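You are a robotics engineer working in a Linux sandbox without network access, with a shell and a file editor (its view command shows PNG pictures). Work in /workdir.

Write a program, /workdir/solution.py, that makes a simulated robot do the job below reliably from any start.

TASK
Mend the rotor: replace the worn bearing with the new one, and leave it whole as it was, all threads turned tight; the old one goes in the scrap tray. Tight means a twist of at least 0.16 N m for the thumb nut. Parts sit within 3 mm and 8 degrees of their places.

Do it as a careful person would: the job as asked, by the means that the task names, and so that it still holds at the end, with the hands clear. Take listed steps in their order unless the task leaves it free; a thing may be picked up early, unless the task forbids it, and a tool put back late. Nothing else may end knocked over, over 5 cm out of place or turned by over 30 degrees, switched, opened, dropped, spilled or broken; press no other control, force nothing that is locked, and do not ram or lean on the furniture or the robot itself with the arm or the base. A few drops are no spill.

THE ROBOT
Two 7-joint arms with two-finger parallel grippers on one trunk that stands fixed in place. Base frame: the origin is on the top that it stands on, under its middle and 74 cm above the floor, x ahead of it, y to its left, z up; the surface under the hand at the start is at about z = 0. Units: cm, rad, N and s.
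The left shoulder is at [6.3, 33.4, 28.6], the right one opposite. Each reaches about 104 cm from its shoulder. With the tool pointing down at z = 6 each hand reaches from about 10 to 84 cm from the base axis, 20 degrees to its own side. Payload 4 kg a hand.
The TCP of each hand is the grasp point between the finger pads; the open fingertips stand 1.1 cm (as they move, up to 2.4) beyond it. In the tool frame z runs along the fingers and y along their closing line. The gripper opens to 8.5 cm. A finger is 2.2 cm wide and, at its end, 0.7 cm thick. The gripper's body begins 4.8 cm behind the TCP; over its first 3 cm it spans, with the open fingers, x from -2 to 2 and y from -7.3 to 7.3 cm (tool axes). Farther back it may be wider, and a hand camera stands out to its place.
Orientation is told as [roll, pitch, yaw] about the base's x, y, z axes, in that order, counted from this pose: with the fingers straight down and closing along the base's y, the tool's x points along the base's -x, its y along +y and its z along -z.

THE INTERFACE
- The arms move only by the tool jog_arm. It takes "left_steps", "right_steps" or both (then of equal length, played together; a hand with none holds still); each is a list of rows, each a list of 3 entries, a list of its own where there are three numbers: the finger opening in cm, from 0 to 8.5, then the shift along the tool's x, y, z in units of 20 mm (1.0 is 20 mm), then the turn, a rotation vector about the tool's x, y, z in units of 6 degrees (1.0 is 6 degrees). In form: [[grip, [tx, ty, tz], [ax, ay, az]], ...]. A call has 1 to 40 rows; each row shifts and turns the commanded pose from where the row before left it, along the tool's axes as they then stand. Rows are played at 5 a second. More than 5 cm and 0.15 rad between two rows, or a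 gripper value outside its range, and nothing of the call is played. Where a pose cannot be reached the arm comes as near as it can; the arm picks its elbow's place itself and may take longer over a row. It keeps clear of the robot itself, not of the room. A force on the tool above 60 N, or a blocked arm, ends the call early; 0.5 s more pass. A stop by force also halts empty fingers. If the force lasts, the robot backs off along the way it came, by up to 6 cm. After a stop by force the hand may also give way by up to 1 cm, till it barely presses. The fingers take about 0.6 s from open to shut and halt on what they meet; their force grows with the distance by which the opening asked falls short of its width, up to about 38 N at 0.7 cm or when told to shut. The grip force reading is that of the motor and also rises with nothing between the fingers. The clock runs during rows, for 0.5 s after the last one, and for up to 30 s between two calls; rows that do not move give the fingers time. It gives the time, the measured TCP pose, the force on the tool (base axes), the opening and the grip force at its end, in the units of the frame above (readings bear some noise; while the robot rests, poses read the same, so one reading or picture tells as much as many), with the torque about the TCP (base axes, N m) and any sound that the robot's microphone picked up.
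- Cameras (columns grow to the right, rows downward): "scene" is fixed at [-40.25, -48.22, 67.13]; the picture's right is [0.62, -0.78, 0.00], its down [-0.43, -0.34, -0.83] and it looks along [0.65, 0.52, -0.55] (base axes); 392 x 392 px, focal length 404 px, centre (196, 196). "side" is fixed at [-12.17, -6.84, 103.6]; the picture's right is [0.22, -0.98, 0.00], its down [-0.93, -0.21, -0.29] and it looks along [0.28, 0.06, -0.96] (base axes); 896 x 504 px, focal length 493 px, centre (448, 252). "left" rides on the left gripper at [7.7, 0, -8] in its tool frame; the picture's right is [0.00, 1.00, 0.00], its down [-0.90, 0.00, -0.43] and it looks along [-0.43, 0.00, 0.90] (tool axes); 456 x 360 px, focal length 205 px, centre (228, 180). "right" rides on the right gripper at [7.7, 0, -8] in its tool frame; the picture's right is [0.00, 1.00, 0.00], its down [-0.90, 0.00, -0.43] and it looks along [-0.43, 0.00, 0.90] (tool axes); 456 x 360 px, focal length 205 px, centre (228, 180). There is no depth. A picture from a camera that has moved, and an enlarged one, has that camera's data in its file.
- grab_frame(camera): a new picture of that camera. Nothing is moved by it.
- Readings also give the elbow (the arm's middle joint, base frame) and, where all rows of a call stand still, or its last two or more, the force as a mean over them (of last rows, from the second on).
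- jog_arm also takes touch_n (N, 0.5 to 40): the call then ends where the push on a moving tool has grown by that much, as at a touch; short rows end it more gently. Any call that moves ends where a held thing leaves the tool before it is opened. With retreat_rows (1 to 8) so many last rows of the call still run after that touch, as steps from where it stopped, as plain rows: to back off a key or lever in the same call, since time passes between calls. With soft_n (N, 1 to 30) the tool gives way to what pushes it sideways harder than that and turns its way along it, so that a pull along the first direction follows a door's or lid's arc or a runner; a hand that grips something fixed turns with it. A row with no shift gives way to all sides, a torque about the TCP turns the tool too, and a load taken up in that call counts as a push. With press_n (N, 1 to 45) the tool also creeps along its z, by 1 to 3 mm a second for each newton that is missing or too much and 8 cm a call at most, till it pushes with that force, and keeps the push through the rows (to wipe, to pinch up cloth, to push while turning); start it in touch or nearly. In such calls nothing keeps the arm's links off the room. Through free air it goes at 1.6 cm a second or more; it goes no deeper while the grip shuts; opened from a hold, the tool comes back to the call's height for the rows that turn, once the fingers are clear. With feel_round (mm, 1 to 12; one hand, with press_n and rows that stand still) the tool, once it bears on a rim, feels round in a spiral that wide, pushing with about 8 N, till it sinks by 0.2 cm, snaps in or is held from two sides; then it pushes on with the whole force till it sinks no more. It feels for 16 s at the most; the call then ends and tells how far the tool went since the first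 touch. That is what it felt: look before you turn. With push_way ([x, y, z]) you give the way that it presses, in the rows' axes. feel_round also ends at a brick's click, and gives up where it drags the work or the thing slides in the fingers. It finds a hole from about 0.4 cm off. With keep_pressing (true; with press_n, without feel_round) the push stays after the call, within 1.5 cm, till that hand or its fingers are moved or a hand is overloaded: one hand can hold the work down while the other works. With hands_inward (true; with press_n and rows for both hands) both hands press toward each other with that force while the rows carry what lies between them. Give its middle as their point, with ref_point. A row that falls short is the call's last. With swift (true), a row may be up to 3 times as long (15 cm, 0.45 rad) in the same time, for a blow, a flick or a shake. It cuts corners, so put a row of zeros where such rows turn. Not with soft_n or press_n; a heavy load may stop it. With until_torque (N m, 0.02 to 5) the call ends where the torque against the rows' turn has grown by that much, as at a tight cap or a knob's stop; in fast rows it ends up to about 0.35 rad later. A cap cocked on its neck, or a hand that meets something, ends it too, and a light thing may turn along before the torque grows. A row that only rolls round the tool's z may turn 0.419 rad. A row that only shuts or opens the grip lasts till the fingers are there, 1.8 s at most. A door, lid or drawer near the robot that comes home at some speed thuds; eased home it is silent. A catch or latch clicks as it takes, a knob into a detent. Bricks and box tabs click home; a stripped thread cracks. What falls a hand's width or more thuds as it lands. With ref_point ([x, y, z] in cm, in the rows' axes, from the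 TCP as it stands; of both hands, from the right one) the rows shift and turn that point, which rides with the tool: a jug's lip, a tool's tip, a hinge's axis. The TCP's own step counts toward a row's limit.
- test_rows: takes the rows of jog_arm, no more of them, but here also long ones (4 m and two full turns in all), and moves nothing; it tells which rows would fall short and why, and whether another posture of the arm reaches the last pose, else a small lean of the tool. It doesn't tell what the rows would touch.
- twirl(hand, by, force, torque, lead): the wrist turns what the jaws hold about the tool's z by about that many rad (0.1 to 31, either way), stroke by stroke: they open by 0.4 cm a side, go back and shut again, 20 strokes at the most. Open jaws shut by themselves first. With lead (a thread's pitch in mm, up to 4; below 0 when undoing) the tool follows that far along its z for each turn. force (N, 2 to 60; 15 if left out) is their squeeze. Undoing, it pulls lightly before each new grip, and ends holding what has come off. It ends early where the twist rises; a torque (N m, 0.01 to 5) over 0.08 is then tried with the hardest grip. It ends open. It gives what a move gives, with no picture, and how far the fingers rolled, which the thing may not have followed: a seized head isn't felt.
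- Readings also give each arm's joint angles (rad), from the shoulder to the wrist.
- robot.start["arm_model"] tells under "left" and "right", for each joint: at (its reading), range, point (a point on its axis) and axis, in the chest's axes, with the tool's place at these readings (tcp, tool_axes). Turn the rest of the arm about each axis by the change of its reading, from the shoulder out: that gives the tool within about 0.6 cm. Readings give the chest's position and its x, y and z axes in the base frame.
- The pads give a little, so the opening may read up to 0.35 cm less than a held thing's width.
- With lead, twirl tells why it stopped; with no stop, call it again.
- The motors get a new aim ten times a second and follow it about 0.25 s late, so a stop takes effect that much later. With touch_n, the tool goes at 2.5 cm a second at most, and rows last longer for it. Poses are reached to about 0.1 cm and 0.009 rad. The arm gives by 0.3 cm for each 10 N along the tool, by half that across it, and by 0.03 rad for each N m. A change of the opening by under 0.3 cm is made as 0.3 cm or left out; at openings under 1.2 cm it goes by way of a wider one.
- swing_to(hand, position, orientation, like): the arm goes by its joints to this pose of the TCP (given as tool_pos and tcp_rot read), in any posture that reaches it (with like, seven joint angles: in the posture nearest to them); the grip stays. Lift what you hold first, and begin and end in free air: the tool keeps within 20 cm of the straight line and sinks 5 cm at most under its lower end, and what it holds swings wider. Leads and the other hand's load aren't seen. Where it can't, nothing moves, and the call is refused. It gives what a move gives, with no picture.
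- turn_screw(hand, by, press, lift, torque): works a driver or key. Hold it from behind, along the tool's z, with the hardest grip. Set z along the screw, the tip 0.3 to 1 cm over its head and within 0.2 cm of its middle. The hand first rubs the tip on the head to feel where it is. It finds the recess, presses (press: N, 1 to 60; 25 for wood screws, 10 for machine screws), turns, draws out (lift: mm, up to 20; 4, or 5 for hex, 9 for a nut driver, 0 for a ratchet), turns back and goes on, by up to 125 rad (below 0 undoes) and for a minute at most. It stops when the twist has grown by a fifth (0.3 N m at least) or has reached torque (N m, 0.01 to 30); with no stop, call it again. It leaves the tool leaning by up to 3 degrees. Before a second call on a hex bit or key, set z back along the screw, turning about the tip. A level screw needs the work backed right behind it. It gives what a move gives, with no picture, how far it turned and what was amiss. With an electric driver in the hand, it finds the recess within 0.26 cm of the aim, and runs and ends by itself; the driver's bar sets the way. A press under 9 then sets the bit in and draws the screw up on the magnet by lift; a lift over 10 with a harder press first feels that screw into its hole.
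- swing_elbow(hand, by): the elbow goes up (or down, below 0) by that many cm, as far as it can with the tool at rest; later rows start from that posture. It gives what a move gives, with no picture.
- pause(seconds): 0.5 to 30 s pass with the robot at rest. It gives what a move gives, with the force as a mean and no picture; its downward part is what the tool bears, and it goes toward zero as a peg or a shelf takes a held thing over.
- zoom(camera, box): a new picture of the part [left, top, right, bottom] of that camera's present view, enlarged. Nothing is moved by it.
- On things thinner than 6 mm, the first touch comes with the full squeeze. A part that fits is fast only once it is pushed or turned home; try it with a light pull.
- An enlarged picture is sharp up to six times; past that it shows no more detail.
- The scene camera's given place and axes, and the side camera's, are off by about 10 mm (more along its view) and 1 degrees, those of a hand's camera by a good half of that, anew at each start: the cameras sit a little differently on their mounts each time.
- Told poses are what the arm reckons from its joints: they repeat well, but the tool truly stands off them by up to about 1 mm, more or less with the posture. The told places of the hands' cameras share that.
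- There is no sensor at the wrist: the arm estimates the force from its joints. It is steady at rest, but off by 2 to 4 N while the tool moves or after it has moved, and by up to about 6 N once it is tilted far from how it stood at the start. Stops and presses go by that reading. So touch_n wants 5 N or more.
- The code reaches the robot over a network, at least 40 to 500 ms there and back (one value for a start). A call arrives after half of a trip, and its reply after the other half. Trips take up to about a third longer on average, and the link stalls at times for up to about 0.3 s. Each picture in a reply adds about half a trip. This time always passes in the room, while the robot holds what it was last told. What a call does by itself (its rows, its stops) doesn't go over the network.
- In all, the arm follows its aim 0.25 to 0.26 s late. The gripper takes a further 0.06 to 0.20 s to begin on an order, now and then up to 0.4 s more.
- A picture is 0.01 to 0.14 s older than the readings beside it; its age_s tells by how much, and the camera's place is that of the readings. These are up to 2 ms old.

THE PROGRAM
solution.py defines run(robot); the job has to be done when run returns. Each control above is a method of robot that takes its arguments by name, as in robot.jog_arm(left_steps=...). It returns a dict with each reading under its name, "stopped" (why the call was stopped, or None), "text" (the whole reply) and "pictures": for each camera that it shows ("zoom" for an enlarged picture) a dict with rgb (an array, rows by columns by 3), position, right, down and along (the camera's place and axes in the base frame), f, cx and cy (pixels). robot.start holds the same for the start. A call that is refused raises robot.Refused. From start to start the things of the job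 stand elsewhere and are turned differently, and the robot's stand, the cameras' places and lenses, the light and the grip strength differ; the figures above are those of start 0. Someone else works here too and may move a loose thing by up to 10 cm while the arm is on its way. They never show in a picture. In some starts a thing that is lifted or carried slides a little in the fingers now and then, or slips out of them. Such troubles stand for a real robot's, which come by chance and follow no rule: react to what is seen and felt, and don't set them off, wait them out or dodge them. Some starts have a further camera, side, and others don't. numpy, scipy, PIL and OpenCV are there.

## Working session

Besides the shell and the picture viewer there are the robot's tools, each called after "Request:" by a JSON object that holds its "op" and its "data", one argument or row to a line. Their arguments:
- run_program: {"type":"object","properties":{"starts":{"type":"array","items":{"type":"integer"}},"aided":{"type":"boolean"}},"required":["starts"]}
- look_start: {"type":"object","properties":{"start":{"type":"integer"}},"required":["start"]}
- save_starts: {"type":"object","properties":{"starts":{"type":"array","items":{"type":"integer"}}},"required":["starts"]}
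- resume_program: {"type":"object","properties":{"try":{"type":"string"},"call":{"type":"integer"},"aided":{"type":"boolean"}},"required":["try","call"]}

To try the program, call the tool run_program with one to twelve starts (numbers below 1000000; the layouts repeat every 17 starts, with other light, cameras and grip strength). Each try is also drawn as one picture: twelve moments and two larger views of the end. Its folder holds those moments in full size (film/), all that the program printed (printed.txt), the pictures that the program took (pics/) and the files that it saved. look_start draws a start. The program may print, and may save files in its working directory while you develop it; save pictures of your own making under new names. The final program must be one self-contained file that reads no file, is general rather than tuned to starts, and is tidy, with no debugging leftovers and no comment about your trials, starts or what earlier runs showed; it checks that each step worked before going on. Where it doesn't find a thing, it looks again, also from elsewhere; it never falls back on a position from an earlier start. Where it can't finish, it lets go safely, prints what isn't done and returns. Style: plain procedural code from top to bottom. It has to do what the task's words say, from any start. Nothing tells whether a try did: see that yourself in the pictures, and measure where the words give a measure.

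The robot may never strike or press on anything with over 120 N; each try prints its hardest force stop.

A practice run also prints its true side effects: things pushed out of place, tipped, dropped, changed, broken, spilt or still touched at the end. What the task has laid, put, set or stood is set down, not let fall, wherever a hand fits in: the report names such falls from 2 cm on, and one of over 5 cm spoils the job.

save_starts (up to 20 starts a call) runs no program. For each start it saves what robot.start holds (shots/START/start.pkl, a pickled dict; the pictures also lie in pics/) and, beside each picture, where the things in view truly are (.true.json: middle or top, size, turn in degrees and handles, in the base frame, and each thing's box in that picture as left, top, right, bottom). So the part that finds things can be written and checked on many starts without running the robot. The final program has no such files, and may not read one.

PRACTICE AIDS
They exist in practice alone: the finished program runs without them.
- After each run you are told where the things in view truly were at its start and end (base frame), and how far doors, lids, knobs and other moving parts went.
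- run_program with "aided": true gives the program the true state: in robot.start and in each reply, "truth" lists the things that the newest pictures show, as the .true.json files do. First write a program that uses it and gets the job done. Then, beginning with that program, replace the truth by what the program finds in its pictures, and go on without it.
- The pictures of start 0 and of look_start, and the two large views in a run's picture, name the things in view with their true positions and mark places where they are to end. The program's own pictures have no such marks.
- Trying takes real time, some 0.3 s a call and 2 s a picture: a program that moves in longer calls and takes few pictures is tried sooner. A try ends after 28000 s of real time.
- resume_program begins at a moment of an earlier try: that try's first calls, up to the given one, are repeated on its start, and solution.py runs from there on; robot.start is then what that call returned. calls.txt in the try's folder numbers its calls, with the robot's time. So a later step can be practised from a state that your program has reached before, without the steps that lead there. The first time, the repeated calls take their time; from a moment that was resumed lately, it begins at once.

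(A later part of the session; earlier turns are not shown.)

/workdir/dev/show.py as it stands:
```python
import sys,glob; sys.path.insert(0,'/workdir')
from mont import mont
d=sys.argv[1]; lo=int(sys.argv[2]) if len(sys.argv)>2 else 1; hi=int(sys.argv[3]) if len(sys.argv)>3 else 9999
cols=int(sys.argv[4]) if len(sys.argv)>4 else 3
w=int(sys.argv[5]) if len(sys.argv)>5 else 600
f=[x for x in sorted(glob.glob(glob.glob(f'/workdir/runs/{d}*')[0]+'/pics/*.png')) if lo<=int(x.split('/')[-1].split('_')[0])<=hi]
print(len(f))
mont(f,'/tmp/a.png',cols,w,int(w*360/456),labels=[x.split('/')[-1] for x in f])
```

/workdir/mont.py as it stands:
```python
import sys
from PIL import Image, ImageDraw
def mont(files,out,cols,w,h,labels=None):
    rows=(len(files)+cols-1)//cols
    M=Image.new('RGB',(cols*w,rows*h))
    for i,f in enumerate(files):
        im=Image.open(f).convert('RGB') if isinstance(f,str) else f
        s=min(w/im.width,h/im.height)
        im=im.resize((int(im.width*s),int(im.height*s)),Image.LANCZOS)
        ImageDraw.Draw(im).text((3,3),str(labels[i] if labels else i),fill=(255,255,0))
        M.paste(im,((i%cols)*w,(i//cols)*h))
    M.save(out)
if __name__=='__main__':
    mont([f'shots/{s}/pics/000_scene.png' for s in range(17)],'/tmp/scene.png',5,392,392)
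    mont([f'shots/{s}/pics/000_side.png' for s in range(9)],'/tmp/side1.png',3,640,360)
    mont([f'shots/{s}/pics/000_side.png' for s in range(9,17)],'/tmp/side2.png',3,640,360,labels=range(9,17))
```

```bash
cd /workdir; grep -v '^left_\|^right_\|^chest\|^clock\|^right joints' runs/008*/printed.txt | sed 's/ rot=/ r=/; s/stopped in row/ROW/; s/(right hand): the //; s/; the commanded.*//' | cut -c1-185 | head -120
```

```text
--put thumb nut
   TRUE thumb nut [30.5, -18.9, 1.4] -34.0 1 [0.6, 2.3]
touch [ 30.5 -19.    3.1] t=202.1 p=[30.5, -18.9, 3.4] r=[0.0, 0.004, -2.094] F=[2.0, 0.9, 0.5] M=[-0.07, 0.31, 0.11] w=3.4 g=37.1 ['ROW 7 force on the tool changed by as much as was as
   TRUE thumb nut [30.5, -18.9, 0.9] -34.0 0 [0.0, 1.7]
--take rinse arm
grip t=213.8 p=[9.83, -5.0, 13.16] r=[-0.005, 0.002, -1.133] F=[0.9, 0.0, 1.8] M=[-0.05, 0.26, 0.07] w=3.4 g=36.2 
lift [ 9.81 -4.99 17.7 ] t=215.7 p=[9.83, -4.97, 17.8] r=[-0.005, 0.002, -1.133] F=[1.7, 0.7, -2.6] M=[-0.07, 0.37, 0.21] w=3.4 g=36.0 
   TRUE rinse arm [9.8, -5.0, 16.0] -65.0 0 [14.7, 17.2]
--put rinse arm
   TRUE rinse arm [24.5, 0.0, 1.8] -90.0 0 [0.5, 3.1]
touch [24.5  0.   2.7] t=225.5 p=[24.57, 0.04, 3.09] r=[-0.002, 0.003, -1.573] F=[0.9, 0.0, 0.0] M=[-0.16, 0.37, 0.22] w=3.4 g=36.7 ['ROW 8 force on the tool changed by as much as was a
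   TRUE rinse arm [24.5, 0.1, 1.3] -90.0 0 [0.0, 2.5]
--take slide ring
grip t=236.4 p=[9.75, -5.06, 11.73] r=[0.003, -0.002, -2.093] F=[0.9, 0.4, 1.9] M=[-0.21, 0.25, 0.31] w=4.0 g=31.7 
lift [ 9.81 -4.99 17.05] t=238.3 p=[9.76, -4.99, 17.14] r=[0.003, -0.002, -2.093] F=[1.0, 1.3, -1.4] M=[-0.27, 0.26, 0.07] w=4.0 g=32.5 
   TRUE slide ring [9.8, -4.9, 15.1] -90.0 0 [14.7, 15.5]
--put slide ring
   TRUE slide ring [30.6, -10.9, 0.9] -90.0 0 [0.5, 1.3]
touch [ 30.5  -11.     2.05] t=248.4 p=[30.51, -10.99, 2.46] r=[0.003, -0.002, -2.093] F=[0.9, 0.2, 1.0] M=[-0.02, 0.21, 0.19] w=4.0 g=32.2 ['ROW 8 force on the tool changed by as much 
   TRUE slide ring [30.6, -10.9, 0.4] -90.0 0 [0.0, 0.8]
--take spacer
grip t=260.3 p=[9.75, -5.06, 10.61] r=[0.0, 0.002, -2.094] F=[1.5, 0.0, 0.6] M=[0.0, 0.43, 0.25] w=2.68 g=33.3 
lift [ 9.81 -4.99 17.95] t=262.5 p=[9.78, -5.05, 17.99] r=[0.0, 0.002, -2.094] F=[1.8, 0.2, -0.4] M=[-0.22, 0.34, 0.03] w=2.68 g=33.8 
   TRUE spacer [9.8, -5.0, 15.7] -90.0 0 [14.7, 16.7]
--put spacer
   TRUE spacer [30.5, -2.9, 1.5] -90.0 0 [0.5, 2.5]
touch [30.5  -3.    2.95] t=272.6 p=[30.49, -2.96, 3.3] r=[0.0, 0.002, -2.094] F=[1.8, 0.8, 0.6] M=[-0.21, 0.25, 0.16] w=2.68 g=34.4 ['ROW 8 force on the tool changed by as much as was 
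   TRUE spacer [30.5, -2.9, 1.0] -90.0 0 [0.0, 2.0]
--take wash arm
grip t=284.4 p=[9.78, -8.84, 7.51] r=[-0.004, -0.002, -1.569] F=[0.8, 1.4, 1.6] M=[-0.21, 0.15, 0.05] w=3.32 g=32.1 
lift [ 9.81 -8.79 17.5 ] t=286.9 p=[9.83, -8.8, 17.56] r=[-0.004, -0.007, -1.571] F=[-0.2, -0.4, -3.4] M=[-0.12, 0.06, 0.02] w=3.32 g=32.1 
   TRUE wash arm [9.8, -5.0, 16.0] -90.0 1 [14.3, 17.6]
--put wash arm
   TRUE wash arm [18.4, 6.0, 1.9] -90.0 1 [0.2, 3.5]
touch [18.5  2.2  2.5] t=296.3 p=[18.47, 2.2, 2.86] r=[-0.004, 0.004, -1.571] F=[1.4, -0.4, -2.3] M=[-0.12, 0.24, 0.17] w=3.32 g=31.7 ['ROW 8 force on the tool changed by as much as was
   TRUE wash arm [18.4, 6.1, 1.3] -90.0 0 [0.0, 2.6]
--take worn bearing
grip t=310.1 p=[10.39, -5.04, 6.01] r=[-0.005, 0.523, 0.002] F=[-0.7, -0.1, 1.6] M=[-0.1, -0.14, 0.21] w=4.2 g=33.1 
lift [10.44 -4.99 17.28] t=312.9 p=[10.4, -4.96, 17.24] r=[-0.005, 0.523, 0.002] F=[0.9, 0.4, 0.2] M=[-0.08, 0.1, 0.33] w=4.2 g=32.2 
   TRUE worn bearing [9.8, -5.0, 15.3] -90.0 0 [14.7, 15.9]
--put worn bearing
   TRUE worn bearing [24.8, 25.8, 1.5] 180.0 0 [0.9, 2.1]
touch [24.9  25.27  2.68] t=324.1 p=[24.84, 25.25, 2.93] r=[0.003, 0.518, -1.567] F=[0.0, -0.5, 1.5] M=[-0.11, 0.3, 0.32] w=4.2 g=32.4 ['ROW 8 force on the tool changed by as much as wa
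   TRUE worn bearing [24.7, 25.8, 1.0] 180.0 0 [0.4, 1.6]
--take new bearing
grip t=337.7 p=[7.97, -19.83, 2.62] r=[0.002, 0.525, 0.572] F=[0.5, 1.5, 1.0] M=[-0.19, -0.04, 0.22] w=4.12 g=32.1 
lift [  8.12 -19.76   6.58] t=339.5 p=[7.96, -19.82, 6.63] r=[0.002, 0.525, 0.572] F=[-1.1, 0.0, -1.5] M=[-0.16, 0.0, 0.04] w=4.12 g=32.3 
   TRUE new bearing [7.6, -20.1, 4.6] -156.0 0 [4.0, 5.2]
--put new bearing
   TRUE new bearing [9.8, -5.1, 15.3] 171.0 0 [14.7, 15.9]
slide [10.44 -4.99  6.48] t=351.0 p=[10.3, -5.06, 6.32] r=[0.0, 0.524, -0.002] F=[-0.5, 0.9, 0.1] M=[-0.22, -0.07, 0.27] w=4.12 g=32.3 
   TRUE new bearing [9.8, -5.1, 4.3] 171.0 0 [3.7, 4.9]
touch [10.44 -4.99  5.78] t=352.8 p=[10.32, -5.04, 6.12] r=[-0.002, 0.522, -0.002] F=[-0.1, 0.7, 1.5] M=[-0.21, -0.05, 0.2] w=4.12 g=32.4 ['ROW 4 force on the tool changed by as much as
   TRUE new bearing [9.9, -5.0, 4.1] 170.0 0 [3.5, 4.7]
--take wash arm
grip t=366.7 p=[18.4, 2.29, 2.82] r=[0.0, 0.002, -1.572] F=[1.7, -0.6, 0.9] M=[-0.05, 0.27, 0.26] w=3.32 g=36.9 
lift [18.4  2.3  6.8] t=368.4 p=[18.45, 2.26, 6.8] r=[-0.002, -0.002, -1.573] F=[2.0, 0.3, -4.3] M=[-0.22, 0.4, 0.22] w=3.32 g=37.9 
   TRUE wash arm [18.5, 6.0, 5.3] -90.0 0 [3.9, 6.6]
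--put wash arm
   TRUE wash arm [9.8, -5.1, 16.0] -90.0 0 [14.7, 17.3]
slide [ 9.81 -8.79  7.9 ] t=379.6 p=[9.85, -8.81, 7.92] r=[-0.004, 0.002, -1.573] F=[0.7, 0.3, -2.0] M=[-0.14, 0.22, 0.16] w=3.32 g=37.7 
   TRUE wash arm [9.9, -5.1, 6.4] -90.0 0 [5.0, 7.7]
touch [ 9.81 -8.79  7.2 ] t=381.8 p=[9.85, -8.8, 7.54] r=[-0.002, 0.005, -1.574] F=[0.9, 0.7, -1.8] M=[-0.14, 0.2, 0.26] w=3.32 g=37.2 ['ROW 6 force on the tool changed by as much as wa
   TRUE wash arm [9.9, -5.0, 6.0] -90.0 0 [4.7, 7.3]
--take spacer
grip t=394.0 p=[30.47, -2.91, 3.19] r=[0.0, -0.005, -2.096] F=[1.4, 0.6, 0.6] M=[-0.23, 0.31, 0.23] w=2.68 g=32.8 
lift [30.5  -2.9   7.25] t=395.9 p=[30.52, -2.85, 7.15] r=[0.0, -0.005, -2.096] F=[1.6, 0.6, -1.6] M=[-0.2, 0.29, 0.06] w=2.68 g=32.0 
   TRUE spacer [30.5, -2.8, 5.0] -90.0 0 [4.0, 6.0]
--put spacer
   TRUE spacer [9.8, -4.9, 15.7] -90.0 0 [14.7, 16.7]
slide [ 9.81 -4.99 10.95] t=406.1 p=[9.82, -4.99, 10.85] r=[0.0, -0.007, -2.096] F=[1.2, -0.3, 1.4] M=[0.01, 0.33, 0.12] w=2.68 g=32.6 
   TRUE spacer [9.8, -4.9, 8.7] -90.0 0 [7.7, 9.7]
touch [ 9.81 -4.99 10.25] t=408.3 p=[9.8, -4.96, 10.47] r=[0.0, -0.005, -2.096] F=[0.6, 0.2, 1.2] M=[-0.07, 0.16, 0.24] w=2.68 g=32.5 ['ROW 6 force on the tool changed by as much as was
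   TRUE spacer [9.8, -4.9, 8.3] -90.0 0 [7.3, 9.3]
--take slide ring
grip t=421.6 p=[30.67, -10.86, 2.41] r=[-0.002, 0.002, -2.094] F=[1.9, 0.1, 0.5] M=[-0.11, 0.45, 0.21] w=4.0 g=33.9 
lift [ 30.6  -10.9    6.35] t=423.4 p=[30.74, -10.84, 6.39] r=[-0.002, 0.002, -2.094] F=[0.8, -0.7, -0.7] M=[-0.03, 0.14, 0.16] w=4.0 g=34.0 
   TRUE slide ring [30.7, -10.9, 4.4] -90.0 0 [4.0, 4.8]
--put slide ring
   TRUE slide ring [9.8, -5.1, 15.1] -90.0 0 [14.7, 15.5]
slide [ 9.81 -4.99 12.05] t=432.9 p=[9.86, -5.02, 12.19] r=[-0.004, 0.003, -2.093] F=[-0.4, 2.3, 1.9] M=[0.01, 0.3, 0.11] w=4.0 g=34.1 
   TRUE slide ring [9.8, -5.1, 10.2] -90.0 0 [9.8, 10.6]
touch [ 9.81 -4.99 11.35] t=434.9 p=[9.87, -5.02, 11.69] r=[-0.002, 0.002, -2.096] F=[1.6, 1.4, 2.0] M=[-0.21, 0.49, 0.21] w=4.0 g=33.7 ['ROW 6 force on the tool changed by as much as w
   TRUE slide ring [9.8, -5.1, 9.7] -90.0 0 [9.3, 10.1]
--take rinse arm
grip t=446.2 p=[24.55, 0.19, 3.02] r=[0.001, -0.003, -1.569] F=[1.5, 0.4, 1.6] M=[-0.09, 0.27, 0.02] w=3.4 g=35.5 
lift [24.5  0.1  7. ] t=447.9 p=[24.55, 0.15, 7.03] r=[0.001, -0.003, -1.569] F=[1.5, 1.1, -1.9] M=[-0.18, 0.26, 0.15] w=3.4 g=36.1 
   TRUE rinse arm [24.5, 0.1, 5.3] -90.0 0 [4.0, 6.5]
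--put rinse arm
   TRUE rinse arm [9.8, -5.1, 15.9] -65.0 0 [14.6, 17.2]
slide [ 9.81 -4.99 13.5 ] t=457.6 p=[9.79, -5.0, 13.39] r=[-0.002, 0.0, -1.131] F=[1.4, 0.4, -1.4] M=[0.04, 0.3, 0.19] w=3.4 g=35.8 
   TRUE rinse arm [9.8, -5.1, 11.6] -65.0 0 [10.3, 13.0]
touch [ 9.81 -4.99 12.8 ] t=459.7 p=[9.79, -4.98, 13.12] r=[-0.002, 0.0, -1.131] F=[0.9, 1.0, 1.6] M=[-0.28, 0.13, 0.22] w=3.4 g=36.0 ['ROW 6 force on the tool changed by as much as was
   TRUE rinse arm [9.8, -5.1, 11.3] -65.0 0 [10.1, 12.6]
--take thumb nut
grip t=472.7 p=[30.59, -18.96, 3.31] r=[0.001, 0.004, -2.093] F=[1.5, 0.5, 1.3] M=[-0.16, 0.39, 0.15] w=3.4 g=32.2 
lift [ 30.5  -18.9    7.15] t=474.6 p=[30.58, -18.94, 7.34] r=[0.001, 0.004, -2.093] F=[1.6, 0.5, -0.4] M=[-0.08, 0.28, 0.19] w=3.4 g=31.8 
   TRUE thumb nut [30.6, -18.9, 4.9] -34.0 0 [4.0, 5.7]
go [ 9.81 -4.99 17.6 ] t=481.9 p=[9.87, -5.01, 17.59] r=[0.004, -0.004, -0.349] F=[2.2, 0.6, 0.5] M=[-0.09, 0.38, 0.09] w=3.4 g=32.0 
touch [ 9.81 -4.99 15.7 ] t=484.7 p=[9.85, -4.96, 16.97] r=[0.004, -0.004, -0.349] F=[1.3, 0.2, 1.2] M=[-0.08, 0.24, 0.04] w=3.4 g=32.3 ['ROW 6 force on the tool changed by as much as w
   TRUE thumb nut [9.8, -5.0, 14.5] 66.0 0 [13.7, 15.4]
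turn 0a [ 9.85 -4.96 16.81] t=488.9 p=[9.84, -5.05, 16.9] r=[0.0, -0.005, -2.449] F=[0.6, -0.1, 0.6] M=[-0.02, 0.25, 0.13] w=3.4 g=32.6 
turn 0b [ 9.85 -4.96 16.76] t=491.3 p=[9.8, -5.0, 16.81] r=[-0.005, 0.003, 1.742] F=[1.1, -0.1, 0.9] M=[0.02, 0.18, 0.24] w=3.4 g=32.1 
   TRUE thumb nut [9.8, -5.0, 14.3] -175.0 0 [13.5, 15.2]
turn 1a [ 9.85 -4.96 16.7 ] t=501.7 p=[9.75, -5.04, 16.76] r=[-0.002, -0.003, -2.449] F=[0.0, -2.4, -0.5] M=[0.2, 0.42, 0.18] w=3.36 g=33.3 
turn 1b [ 9.85 -4.96 16.65] t=504.2 p=[9.8, -4.92, 16.7] r=[-0.002, -0.005, 1.743] F=[-0.3, 1.4, -0.3] M=[0.16, 0.33, 0.14] w=3.36 g=32.7 
   TRUE thumb nut [9.8, -5.0, 13.9] -55.0 0 [13.0, 14.7]
turn 2a [ 9.85 -4.96 16.59] t=514.9 p=[9.81, -5.0, 16.63] r=[-0.003, -0.004, -2.44] F=[1.2, -0.2, 0.8] M=[-0.06, 0.24, 0.2] w=3.36 g=34.0 
turn 2b [ 9.85 -4.96 16.54] t=517.5 p=[9.8, -4.97, 16.58] r=[-0.002, -0.002, 1.742] F=[1.5, 0.0, 3.6] M=[-0.18, 0.35, 0.17] w=3.36 g=34.0 
   TRUE thumb nut [9.8, -5.0, 13.8] 64.0 0 [12.9, 14.6]
turn 3a [ 9.85 -4.96 16.48] t=528.0 p=[9.77, -5.01, 16.47] r=[-0.004, 0.0, -2.447] F=[2.5, -1.2, 0.0] M=[0.25, 0.44, 0.16] w=3.36 g=34.2 
turn 3b [ 9.85 -4.96 16.43] t=530.6 p=[9.8, -4.95, 16.41] r=[-0.002, -0.002, 1.744] F=[-0.9, 2.7, 0.1] M=[0.05, 0.37, 0.15] w=3.36 g=34.0 
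   TRUE thumb nut [9.8, -5.0, 13.7] -177.0 0 [12.8, 14.5]
turn 4a [ 9.85 -4.96 16.37] t=540.8 p=[9.8, -5.0, 16.34] r=[-0.004, -0.002, -2.44] F=[3.6, -2.0, 0.2] M=[0.36, 0.55, 0.16] w=3.36 g=30.6 
turn 4b [ 9.85 -4.96 16.32] t=544.1 p=[9.8, -4.97, 16.3] r=[0.0, -0.004, 1.744] F=[0.1, 3.3, 1.7] M=[-0.08, 0.26, 0.19] w=3.36 g=37.3 
   TRUE thumb nut [9.8, -5.0, 13.6] -57.0 0 [12.7, 14.4]
turn 5a [ 9.85 -4.96 16.26] t=554.4 p=[9.8, -5.01, 16.19] r=[-0.004, 0.0, -2.445] F=[4.0, -0.7, -0.1] M=[0.04, 0.5, 0.14] w=3.36 g=30.3 
turn 5b [ 9.85 -4.96 16.21] t=557.0 p=[9.81, -4.98, 16.14] r=[0.0, 0.002, 1.747] F=[-0.3, 1.9, 0.4] M=[0.01, 0.29, 0.31] w=3.36 g=30.3 
   TRUE thumb nut [9.8, -5.0, 13.5] 62.0 0 [12.6, 14.3]
turn 6a [ 9.85 -4.96 16.15] t=568.4 p=[9.8, -4.99, 16.08] r=[-0.004, -0.003, -2.442] F=[2.7, -0.1, -0.3] M=[-0.04, 0.49, 0.16] w=3.36 g=37.0 
```

```bash
cd /workdir; python3 dev/show.py 008 113 999 6 320
```

```text
30
```

View /tmp/a.png

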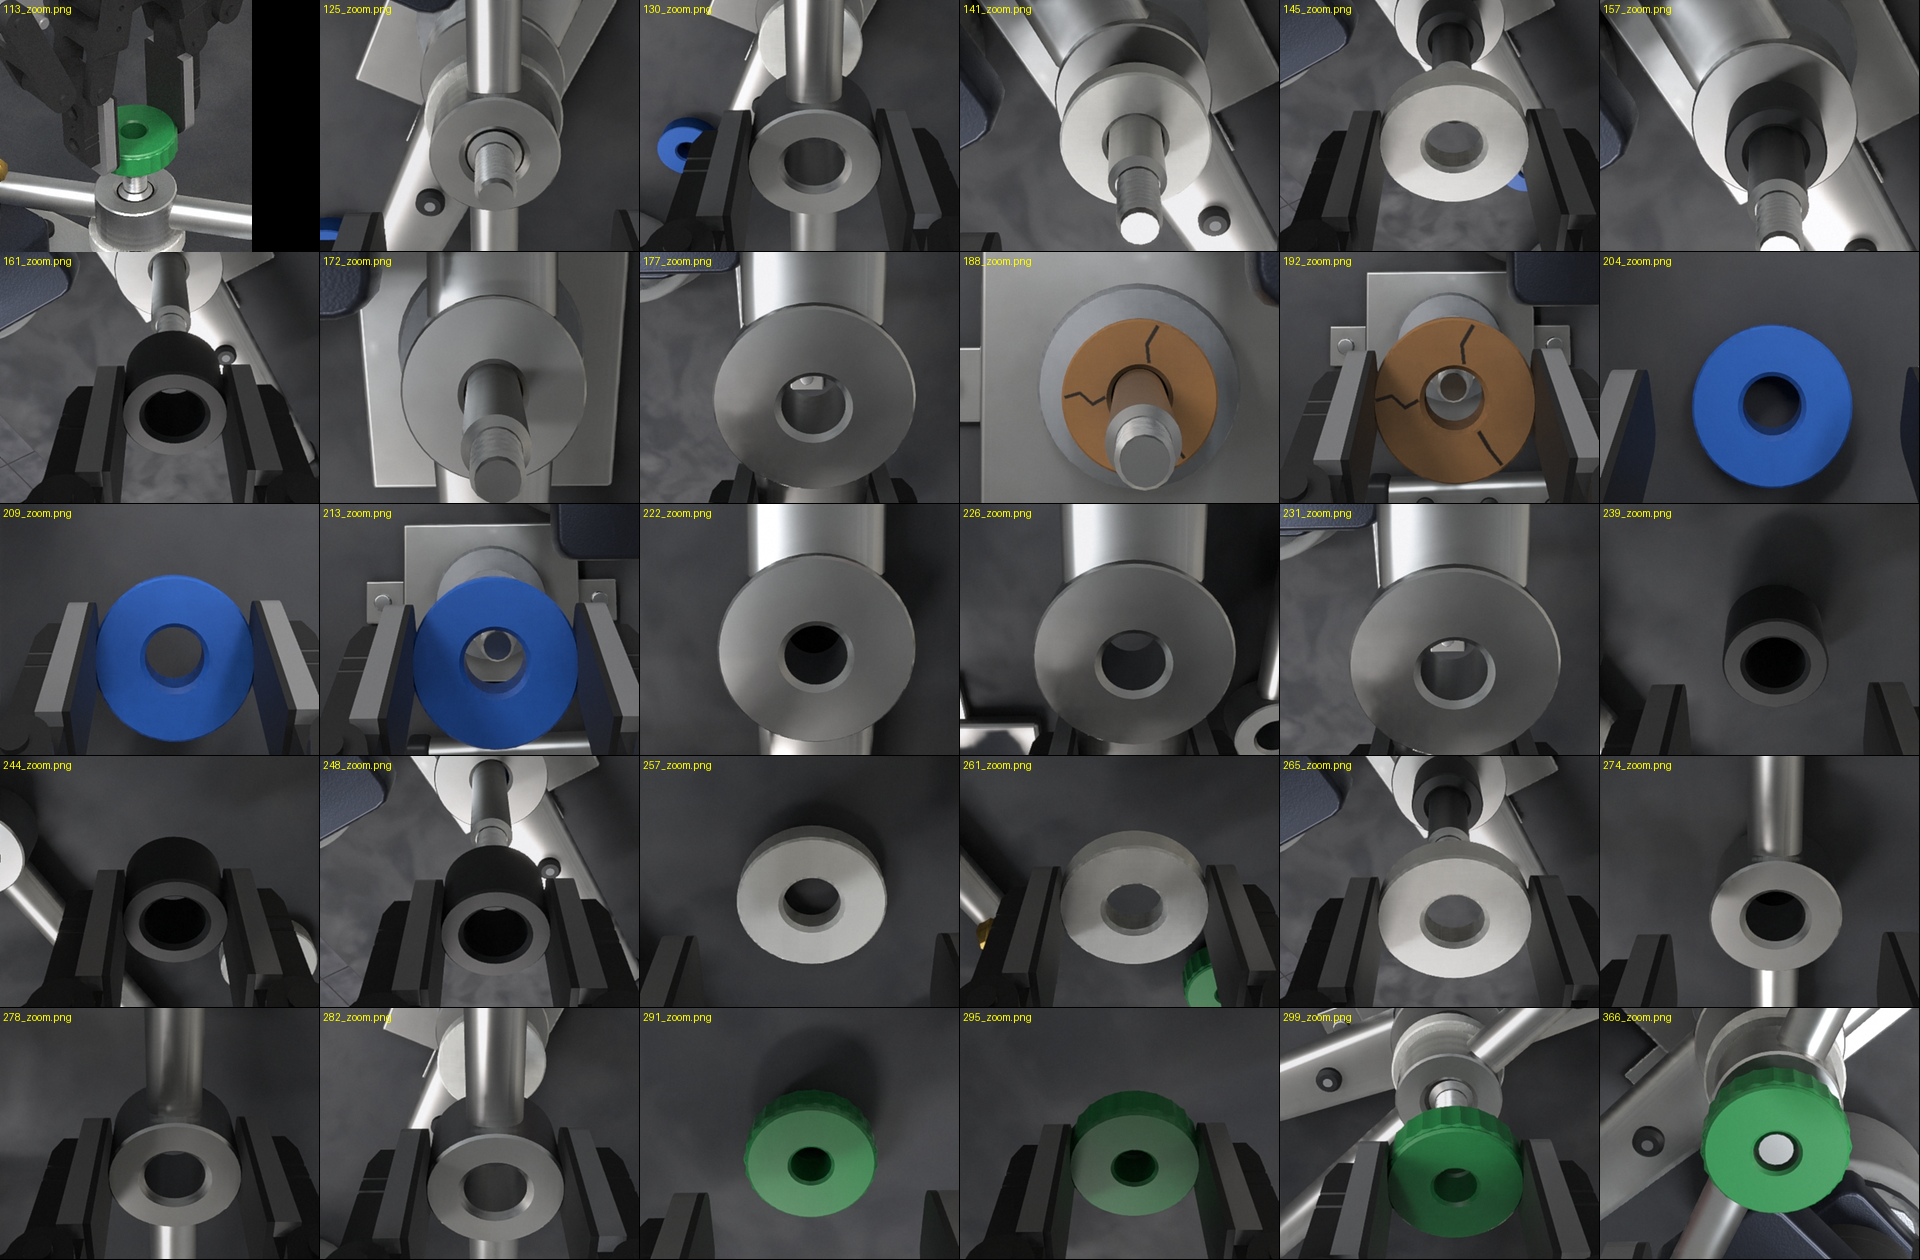

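```bash
cd /workdir; ls; ls dev runs shots; cat dev/lib0.py; cat solution.py
```

```text
dev
mont.py
pics
runs
shots
solution.py
start0
summ.py
dev:
__pycache__
lib0.py
ov.py
show.py

runs:
002_start0
003_start0
004_start0
005_start0
006_start0
007_start13
007_start3
007_start6
007_start9
008_start0

shots:
0
1
10
11
12
13
14
15
16
2
3
4
5
6
7
8
9
import numpy as np, pickle
from scipy.spatial.transform import Rotation as Rot
R0=np.diag([-1.,1,-1])
def pose(r,h): return np.array(r[h+'_tool_pos'],float), Rot.from_euler('xyz',r[h+'_tcp_rot']).as_matrix()@R0
def ori(yaw,tilt=0):
    # yaw (deg): direction in which the camera stands from the tool axis; tilt>0: hand leans toward the camera side
    return Rot.from_euler('z',yaw+180,degrees=True).as_matrix()@Rot.from_euler('y',-tilt,degrees=True).as_matrix()@R0
def rpy(R): return list(Rot.from_matrix(R@R0).as_euler('xyz'))
def rows_to(p0,Ra,p1,Rb,grip,step=3.0,turn=0.12):
    rv=Rot.from_matrix(Ra.T@Rb).as_rotvec()
    n=max(1,int(np.ceil(max(np.linalg.norm(p1-p0)/step,np.linalg.norm(rv)/turn))))
    rows=[];R=Ra.copy()
    for i in range(n):
        rows.append([grip,list(R.T@(p1-p0)/n/2),list(rv/n/np.radians(6))])
        R=R@Rot.from_rotvec(rv/n).as_matrix()
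    return rows
def brief(r,h):
    ex=[l for l in r['text'].split('\n') if not l.startswith(('left_','right_','chest','clock','right joints','left joints'))]
    return f"t={r['clock']} p={r[h+'_tool_pos']} rot={r[h+'_tcp_rot']} F={r[h+'_contact_force']} M={r[h+'_moment']} w={r[h+'_width']} g={r[h+'_grasp_force']} {[e[:110] for e in ex] or ''}"
class Arm:
    def __init__(s,robot,h):
        s.robot=robot;s.h=h;s.r=robot.start;s.p,s.R=pose(s.r,h);s.g=min(8.5,s.r[h+'_width'])
    def jog(s,rows,tag='',**k):
        for i in range(0,len(rows),40):
            s.r=s.robot.jog_arm(**{s.h+'_steps':rows[i:i+40]},**k)
        for g,t,w in rows:
            s.p=s.p+s.R@np.array(t)*2; s.R=s.R@Rot.from_rotvec(np.array(w)*np.radians(6)).as_matrix()
        if s.r['stopped'] or 'out of reach' in s.r['text'] or k.get('press_n') or k.get('soft_n'): s.p,s.R=pose(s.r,s.h)
        if tag is not None or s.r['stopped'] or 'out of reach' in s.r['text']: print(tag,brief(s.r,s.h))
        return s.r
    def go(s,p,R=None,g=None,step=3.0,turn=0.12,tag='go',hold=0,**k):
        if g is not None: s.g=g
        R=s.R if R is None else R
        p=np.array(p,float)
        return s.jog(rows_to(s.p,s.R,p,R,s.g,step,turn)+[[s.g,[0,0,0],[0,0,0]]]*hold,tag=None if tag is None else f'{tag} {np.round(p,2)}',**k)
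    def test(s,p,R,g=None):
        rows=rows_to(s.p,s.R,np.array(p,float),R,s.g if g is None else g,6,0.3)
        return s.robot.test_rows(**{s.h+'_steps':rows})['text']
    def grip(s,g,n=1,tag='grip',**k):
        s.g=g; return s.jog([[g,[0,0,0],[0,0,0]]]*n,tag=tag,**k)
    def call(s,name,**k):
        s.r=getattr(s.robot,name)(**k); s.p,s.R=pose(s.r,s.h); print(name,k,brief(s.r,s.h)); return s.r
    def swing(s,p,R,like=None):
        k=dict(hand=s.h,position=[float(x) for x in p],orientation=[float(x) for x in rpy(R)])
        if like is not None:k['like']=[float(x) for x in like]
        s.r=s.robot.swing_to(**k); s.p,s.R=np.array(p,float),R; print('swing',np.round(p,2),brief(s.r,s.h)); return s.r
def proj(pic,P):
    d=np.asarray(P,float)-pic['position']
    z=d@pic['along']
    return np.stack([pic['cx']+pic['f']*(d@pic['right'])/z,pic['cy']+pic['f']*(d@pic['down'])/z],-1)
def ray(pic,u,v):
    d=np.array(pic['along'])+np.array(pic['right'])*(u-pic['cx'])/pic['f']+np.array(pic['down'])*(v-pic['cy'])/pic['f']
    return d/np.linalg.norm(d)
def onz(pic,u,v,z):
    d=ray(pic,u,v); return pic['position']+d*(z-pic['position'][2])/d[2]
def load(path):
    import json
    from PIL import Image
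    d=json.load(open(path+'.json')); d={k:(np.array(v) if isinstance(v,list) else v) for k,v in d.items()}
    d['rgb']=np.array(Image.open(path+'.png').convert('RGB')); return d
def zoom_at(a,P,half,cam=None):
    cam=cam or a.h
    if cam in('left','right'):
        R=a.R; pic=dict(position=a.p+R@np.array([7.7,0,-8]),right=R@np.array([0,1.,0]),down=R@np.array([-.902,0,-.432]),along=R@np.array([-.432,0,.902]),f=204.6,cx=228,cy=180); W,H=456,360
    else:
        pic=a.robot.start['pictures'][cam]; H,W=pic['rgb'].shape[:2]
    u,v=proj(pic,P); s=half*pic['f']/((np.array(P)-pic['position'])@pic['along'])
    sx=s*W/H
    return a.robot.zoom(camera=cam,box=[int(max(0,u-sx)),int(max(0,v-s)),int(min(W,u+sx)),int(min(H,v+s))])['pictures']['zoom']

def tru(r,*names):
    for t in r.get('truth',[]):
        if t['name'] in names: print('   TRUE',t['name'],t.get('centre'),t['yaw'],t.get('tilt'),t.get('foot_top_z'))
import sys,time; sys.path.insert(0,'/workdir/dev')
from lib0 import *
S=np.array([9.81,-4.99,0])
def Z(z,p=S): return np.array([p[0],p[1],z],float)
def run(robot):
    t0=time.time()
    a=Arm(robot,'right'); a.g=2.5
    def look(P,h): zoom_at(a,P,h)
    def T(name):
        for t in a.r['truth']:
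            if t['name']==name: return np.array(t['centre']),t['yaw']
    def at(C,R,off,**k): a.go(np.array(C)-R@np.array(off),R,**k)   # part centre C at tool offset off
    def trip(C,R,off,**k):
        a.go(Z(20,a.p),tag=None,step=4); P=np.array(C)-R@np.array(off); a.go(Z(20,P),R,step=4,turn=0.14,tag=None)
    def take(name,C,R,off,w,lift):
        print('--take',name); a.g=w+1.2
        trip(C,R,off); at(C+[0,0,max(3,lift if C[2]>3 else 0)],R,off,step=4,tag=None,hold=1); look(C,3.5)
        at(C,R,off,step=2,tag=None); a.grip(max(0,w-1.0))
        at(C+[0,0,lift],R,off,step=1.5,hold=1,tag='lift'); tru(a.r,name); look(C+[0,0,lift],3.5)
    def put(name,C,R,off,w,hover):
        print('--put',name)
        trip(C,R,off); at(C+[0,0,hover],R,off,step=4,tag=None,hold=1); tru(a.r,name)
        if hover>2:
            look(C+[0,0,hover-0.5],3.5)
            at(C+[0,0,0.4],R,off,step=0.5,touch_n=8,tag='slide'); tru(a.r,name)
        at(C+[0,0,-0.3],R,off,step=0.12,touch_n=5,tag='touch')
        a.grip(w+1.2,tag=None); a.go(a.p+[0,0,max(hover,3)],tag=None); tru(a.r,name)
    a.go(Z(19),tag=None)
    nut=[0,0,2.55]; rinse=[0,0,2.0]; ring=[0,0,1.85]; spacer=[0,0,2.0]; blade=[3.8,0,1.5]; bear=[-0.45,0,2.03]
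    put('thumb nut',Z(0.85,[30.5,-19]),ori(60),nut,3.4,0.6)
    take('rinse arm',Z(11.1),ori(115),rinse,3.4,4.6); put('rinse arm',Z(1.0,[24.5,0]),ori(90),rinse,3.4,0.6)
    take('slide ring',Z(9.7),ori(60),[0,0,1.95],4.0,5.4); put('slide ring',Z(0.4,[30.5,-11]),ori(60),[0,0,1.95],4.0,0.6)
    take('spacer',Z(8.3),ori(60),[0,0,2.25],2.7,7.4); put('spacer',Z(1.0,[30.5,-3]),ori(60),[0,0,2.25],2.7,0.6)
    take('wash arm',Z(6.0),ori(90),blade,3.4,10); put('wash arm',Z(1.3,[18.5,6]),ori(90),blade,3.4,0.6)
    take('worn bearing',Z(4.1),ori(180,-30),bear,4.2,11.2); put('worn bearing',Z(1.0,[24.9,25.9]),ori(90,-30),bear,4.2,0.6)
    a.go([20,0,22],ori(150,-30),tag=None,step=4,turn=0.14)
    take('new bearing',Z(0.6,T('new bearing')[0]),ori(213,-30),bear,4.2,4); put('new bearing',Z(4.1),ori(180,-30),bear,4.2,11.2)
    c,y=T('wash arm'); take('wash arm',Z(1.3,c),ori(y+180),blade,3.4,4); put('wash arm',Z(6.0),ori(90),blade,3.4,10)
    take('spacer',Z(1.0,T('spacer')[0]),ori(60),[0,0,2.25],2.7,4); put('spacer',Z(8.3),ori(60),[0,0,2.25],2.7,7.4)
    take('slide ring',Z(0.4,T('slide ring')[0]),ori(60),[0,0,1.95],4.0,4); put('slide ring',Z(9.7),ori(60),[0,0,1.95],4.0,5.4)
    c,y=T('rinse arm'); take('rinse arm',Z(1.0,c),ori(y+180),rinse,3.4,4); put('rinse arm',Z(11.1),ori(115),rinse,3.4,4.6)
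    off=[0,0,2.3]
    take('thumb nut',Z(0.85,T('thumb nut')[0]),ori(60),off,3.4,4)
    trip(Z(16),ori(160),off); at(Z(15.3),ori(160),off,hold=1); look(Z(14.5),3.5)
    at(Z(13.4),ori(160),off,step=0.15,touch_n=5,tag='touch'); tru(a.r,'thumb nut')
    for i in range(11):
        if i: a.grip(2.4,tag=None)
        a.go(a.p+[0,0,-0.06-(0.1 if i==0 else 0)],ori(40),turn=0.3,until_torque=0.25,tag=f'turn {i}a')
        if a.r['stopped']: break
        a.go(a.p+[0,0,-0.05],ori(-80),turn=0.3,until_torque=0.25,tag=f'turn {i}b'); tru(a.r,'thumb nut')
        if a.r['stopped']: break
        a.grip(4.4,tag=None); a.go(a.p,ori(40),turn=0.4,tag=None); a.go(a.p,ori(160),turn=0.4,tag=None)
    print(a.r['text']); tru(a.r,'thumb nut')
    for i in range(8):
        a.jog([[a.g,[0,0,0],[0,0,0.5]]]*2+[[a.g,[0,0,0],[0,0,0]]]*2,tag='more 6deg'); tru(a.r,'thumb nut')
    a.grip(4.4); a.go(a.p+[0,0,5]); look(Z(13.9),3)
    print('real',time.time()-t0)
```

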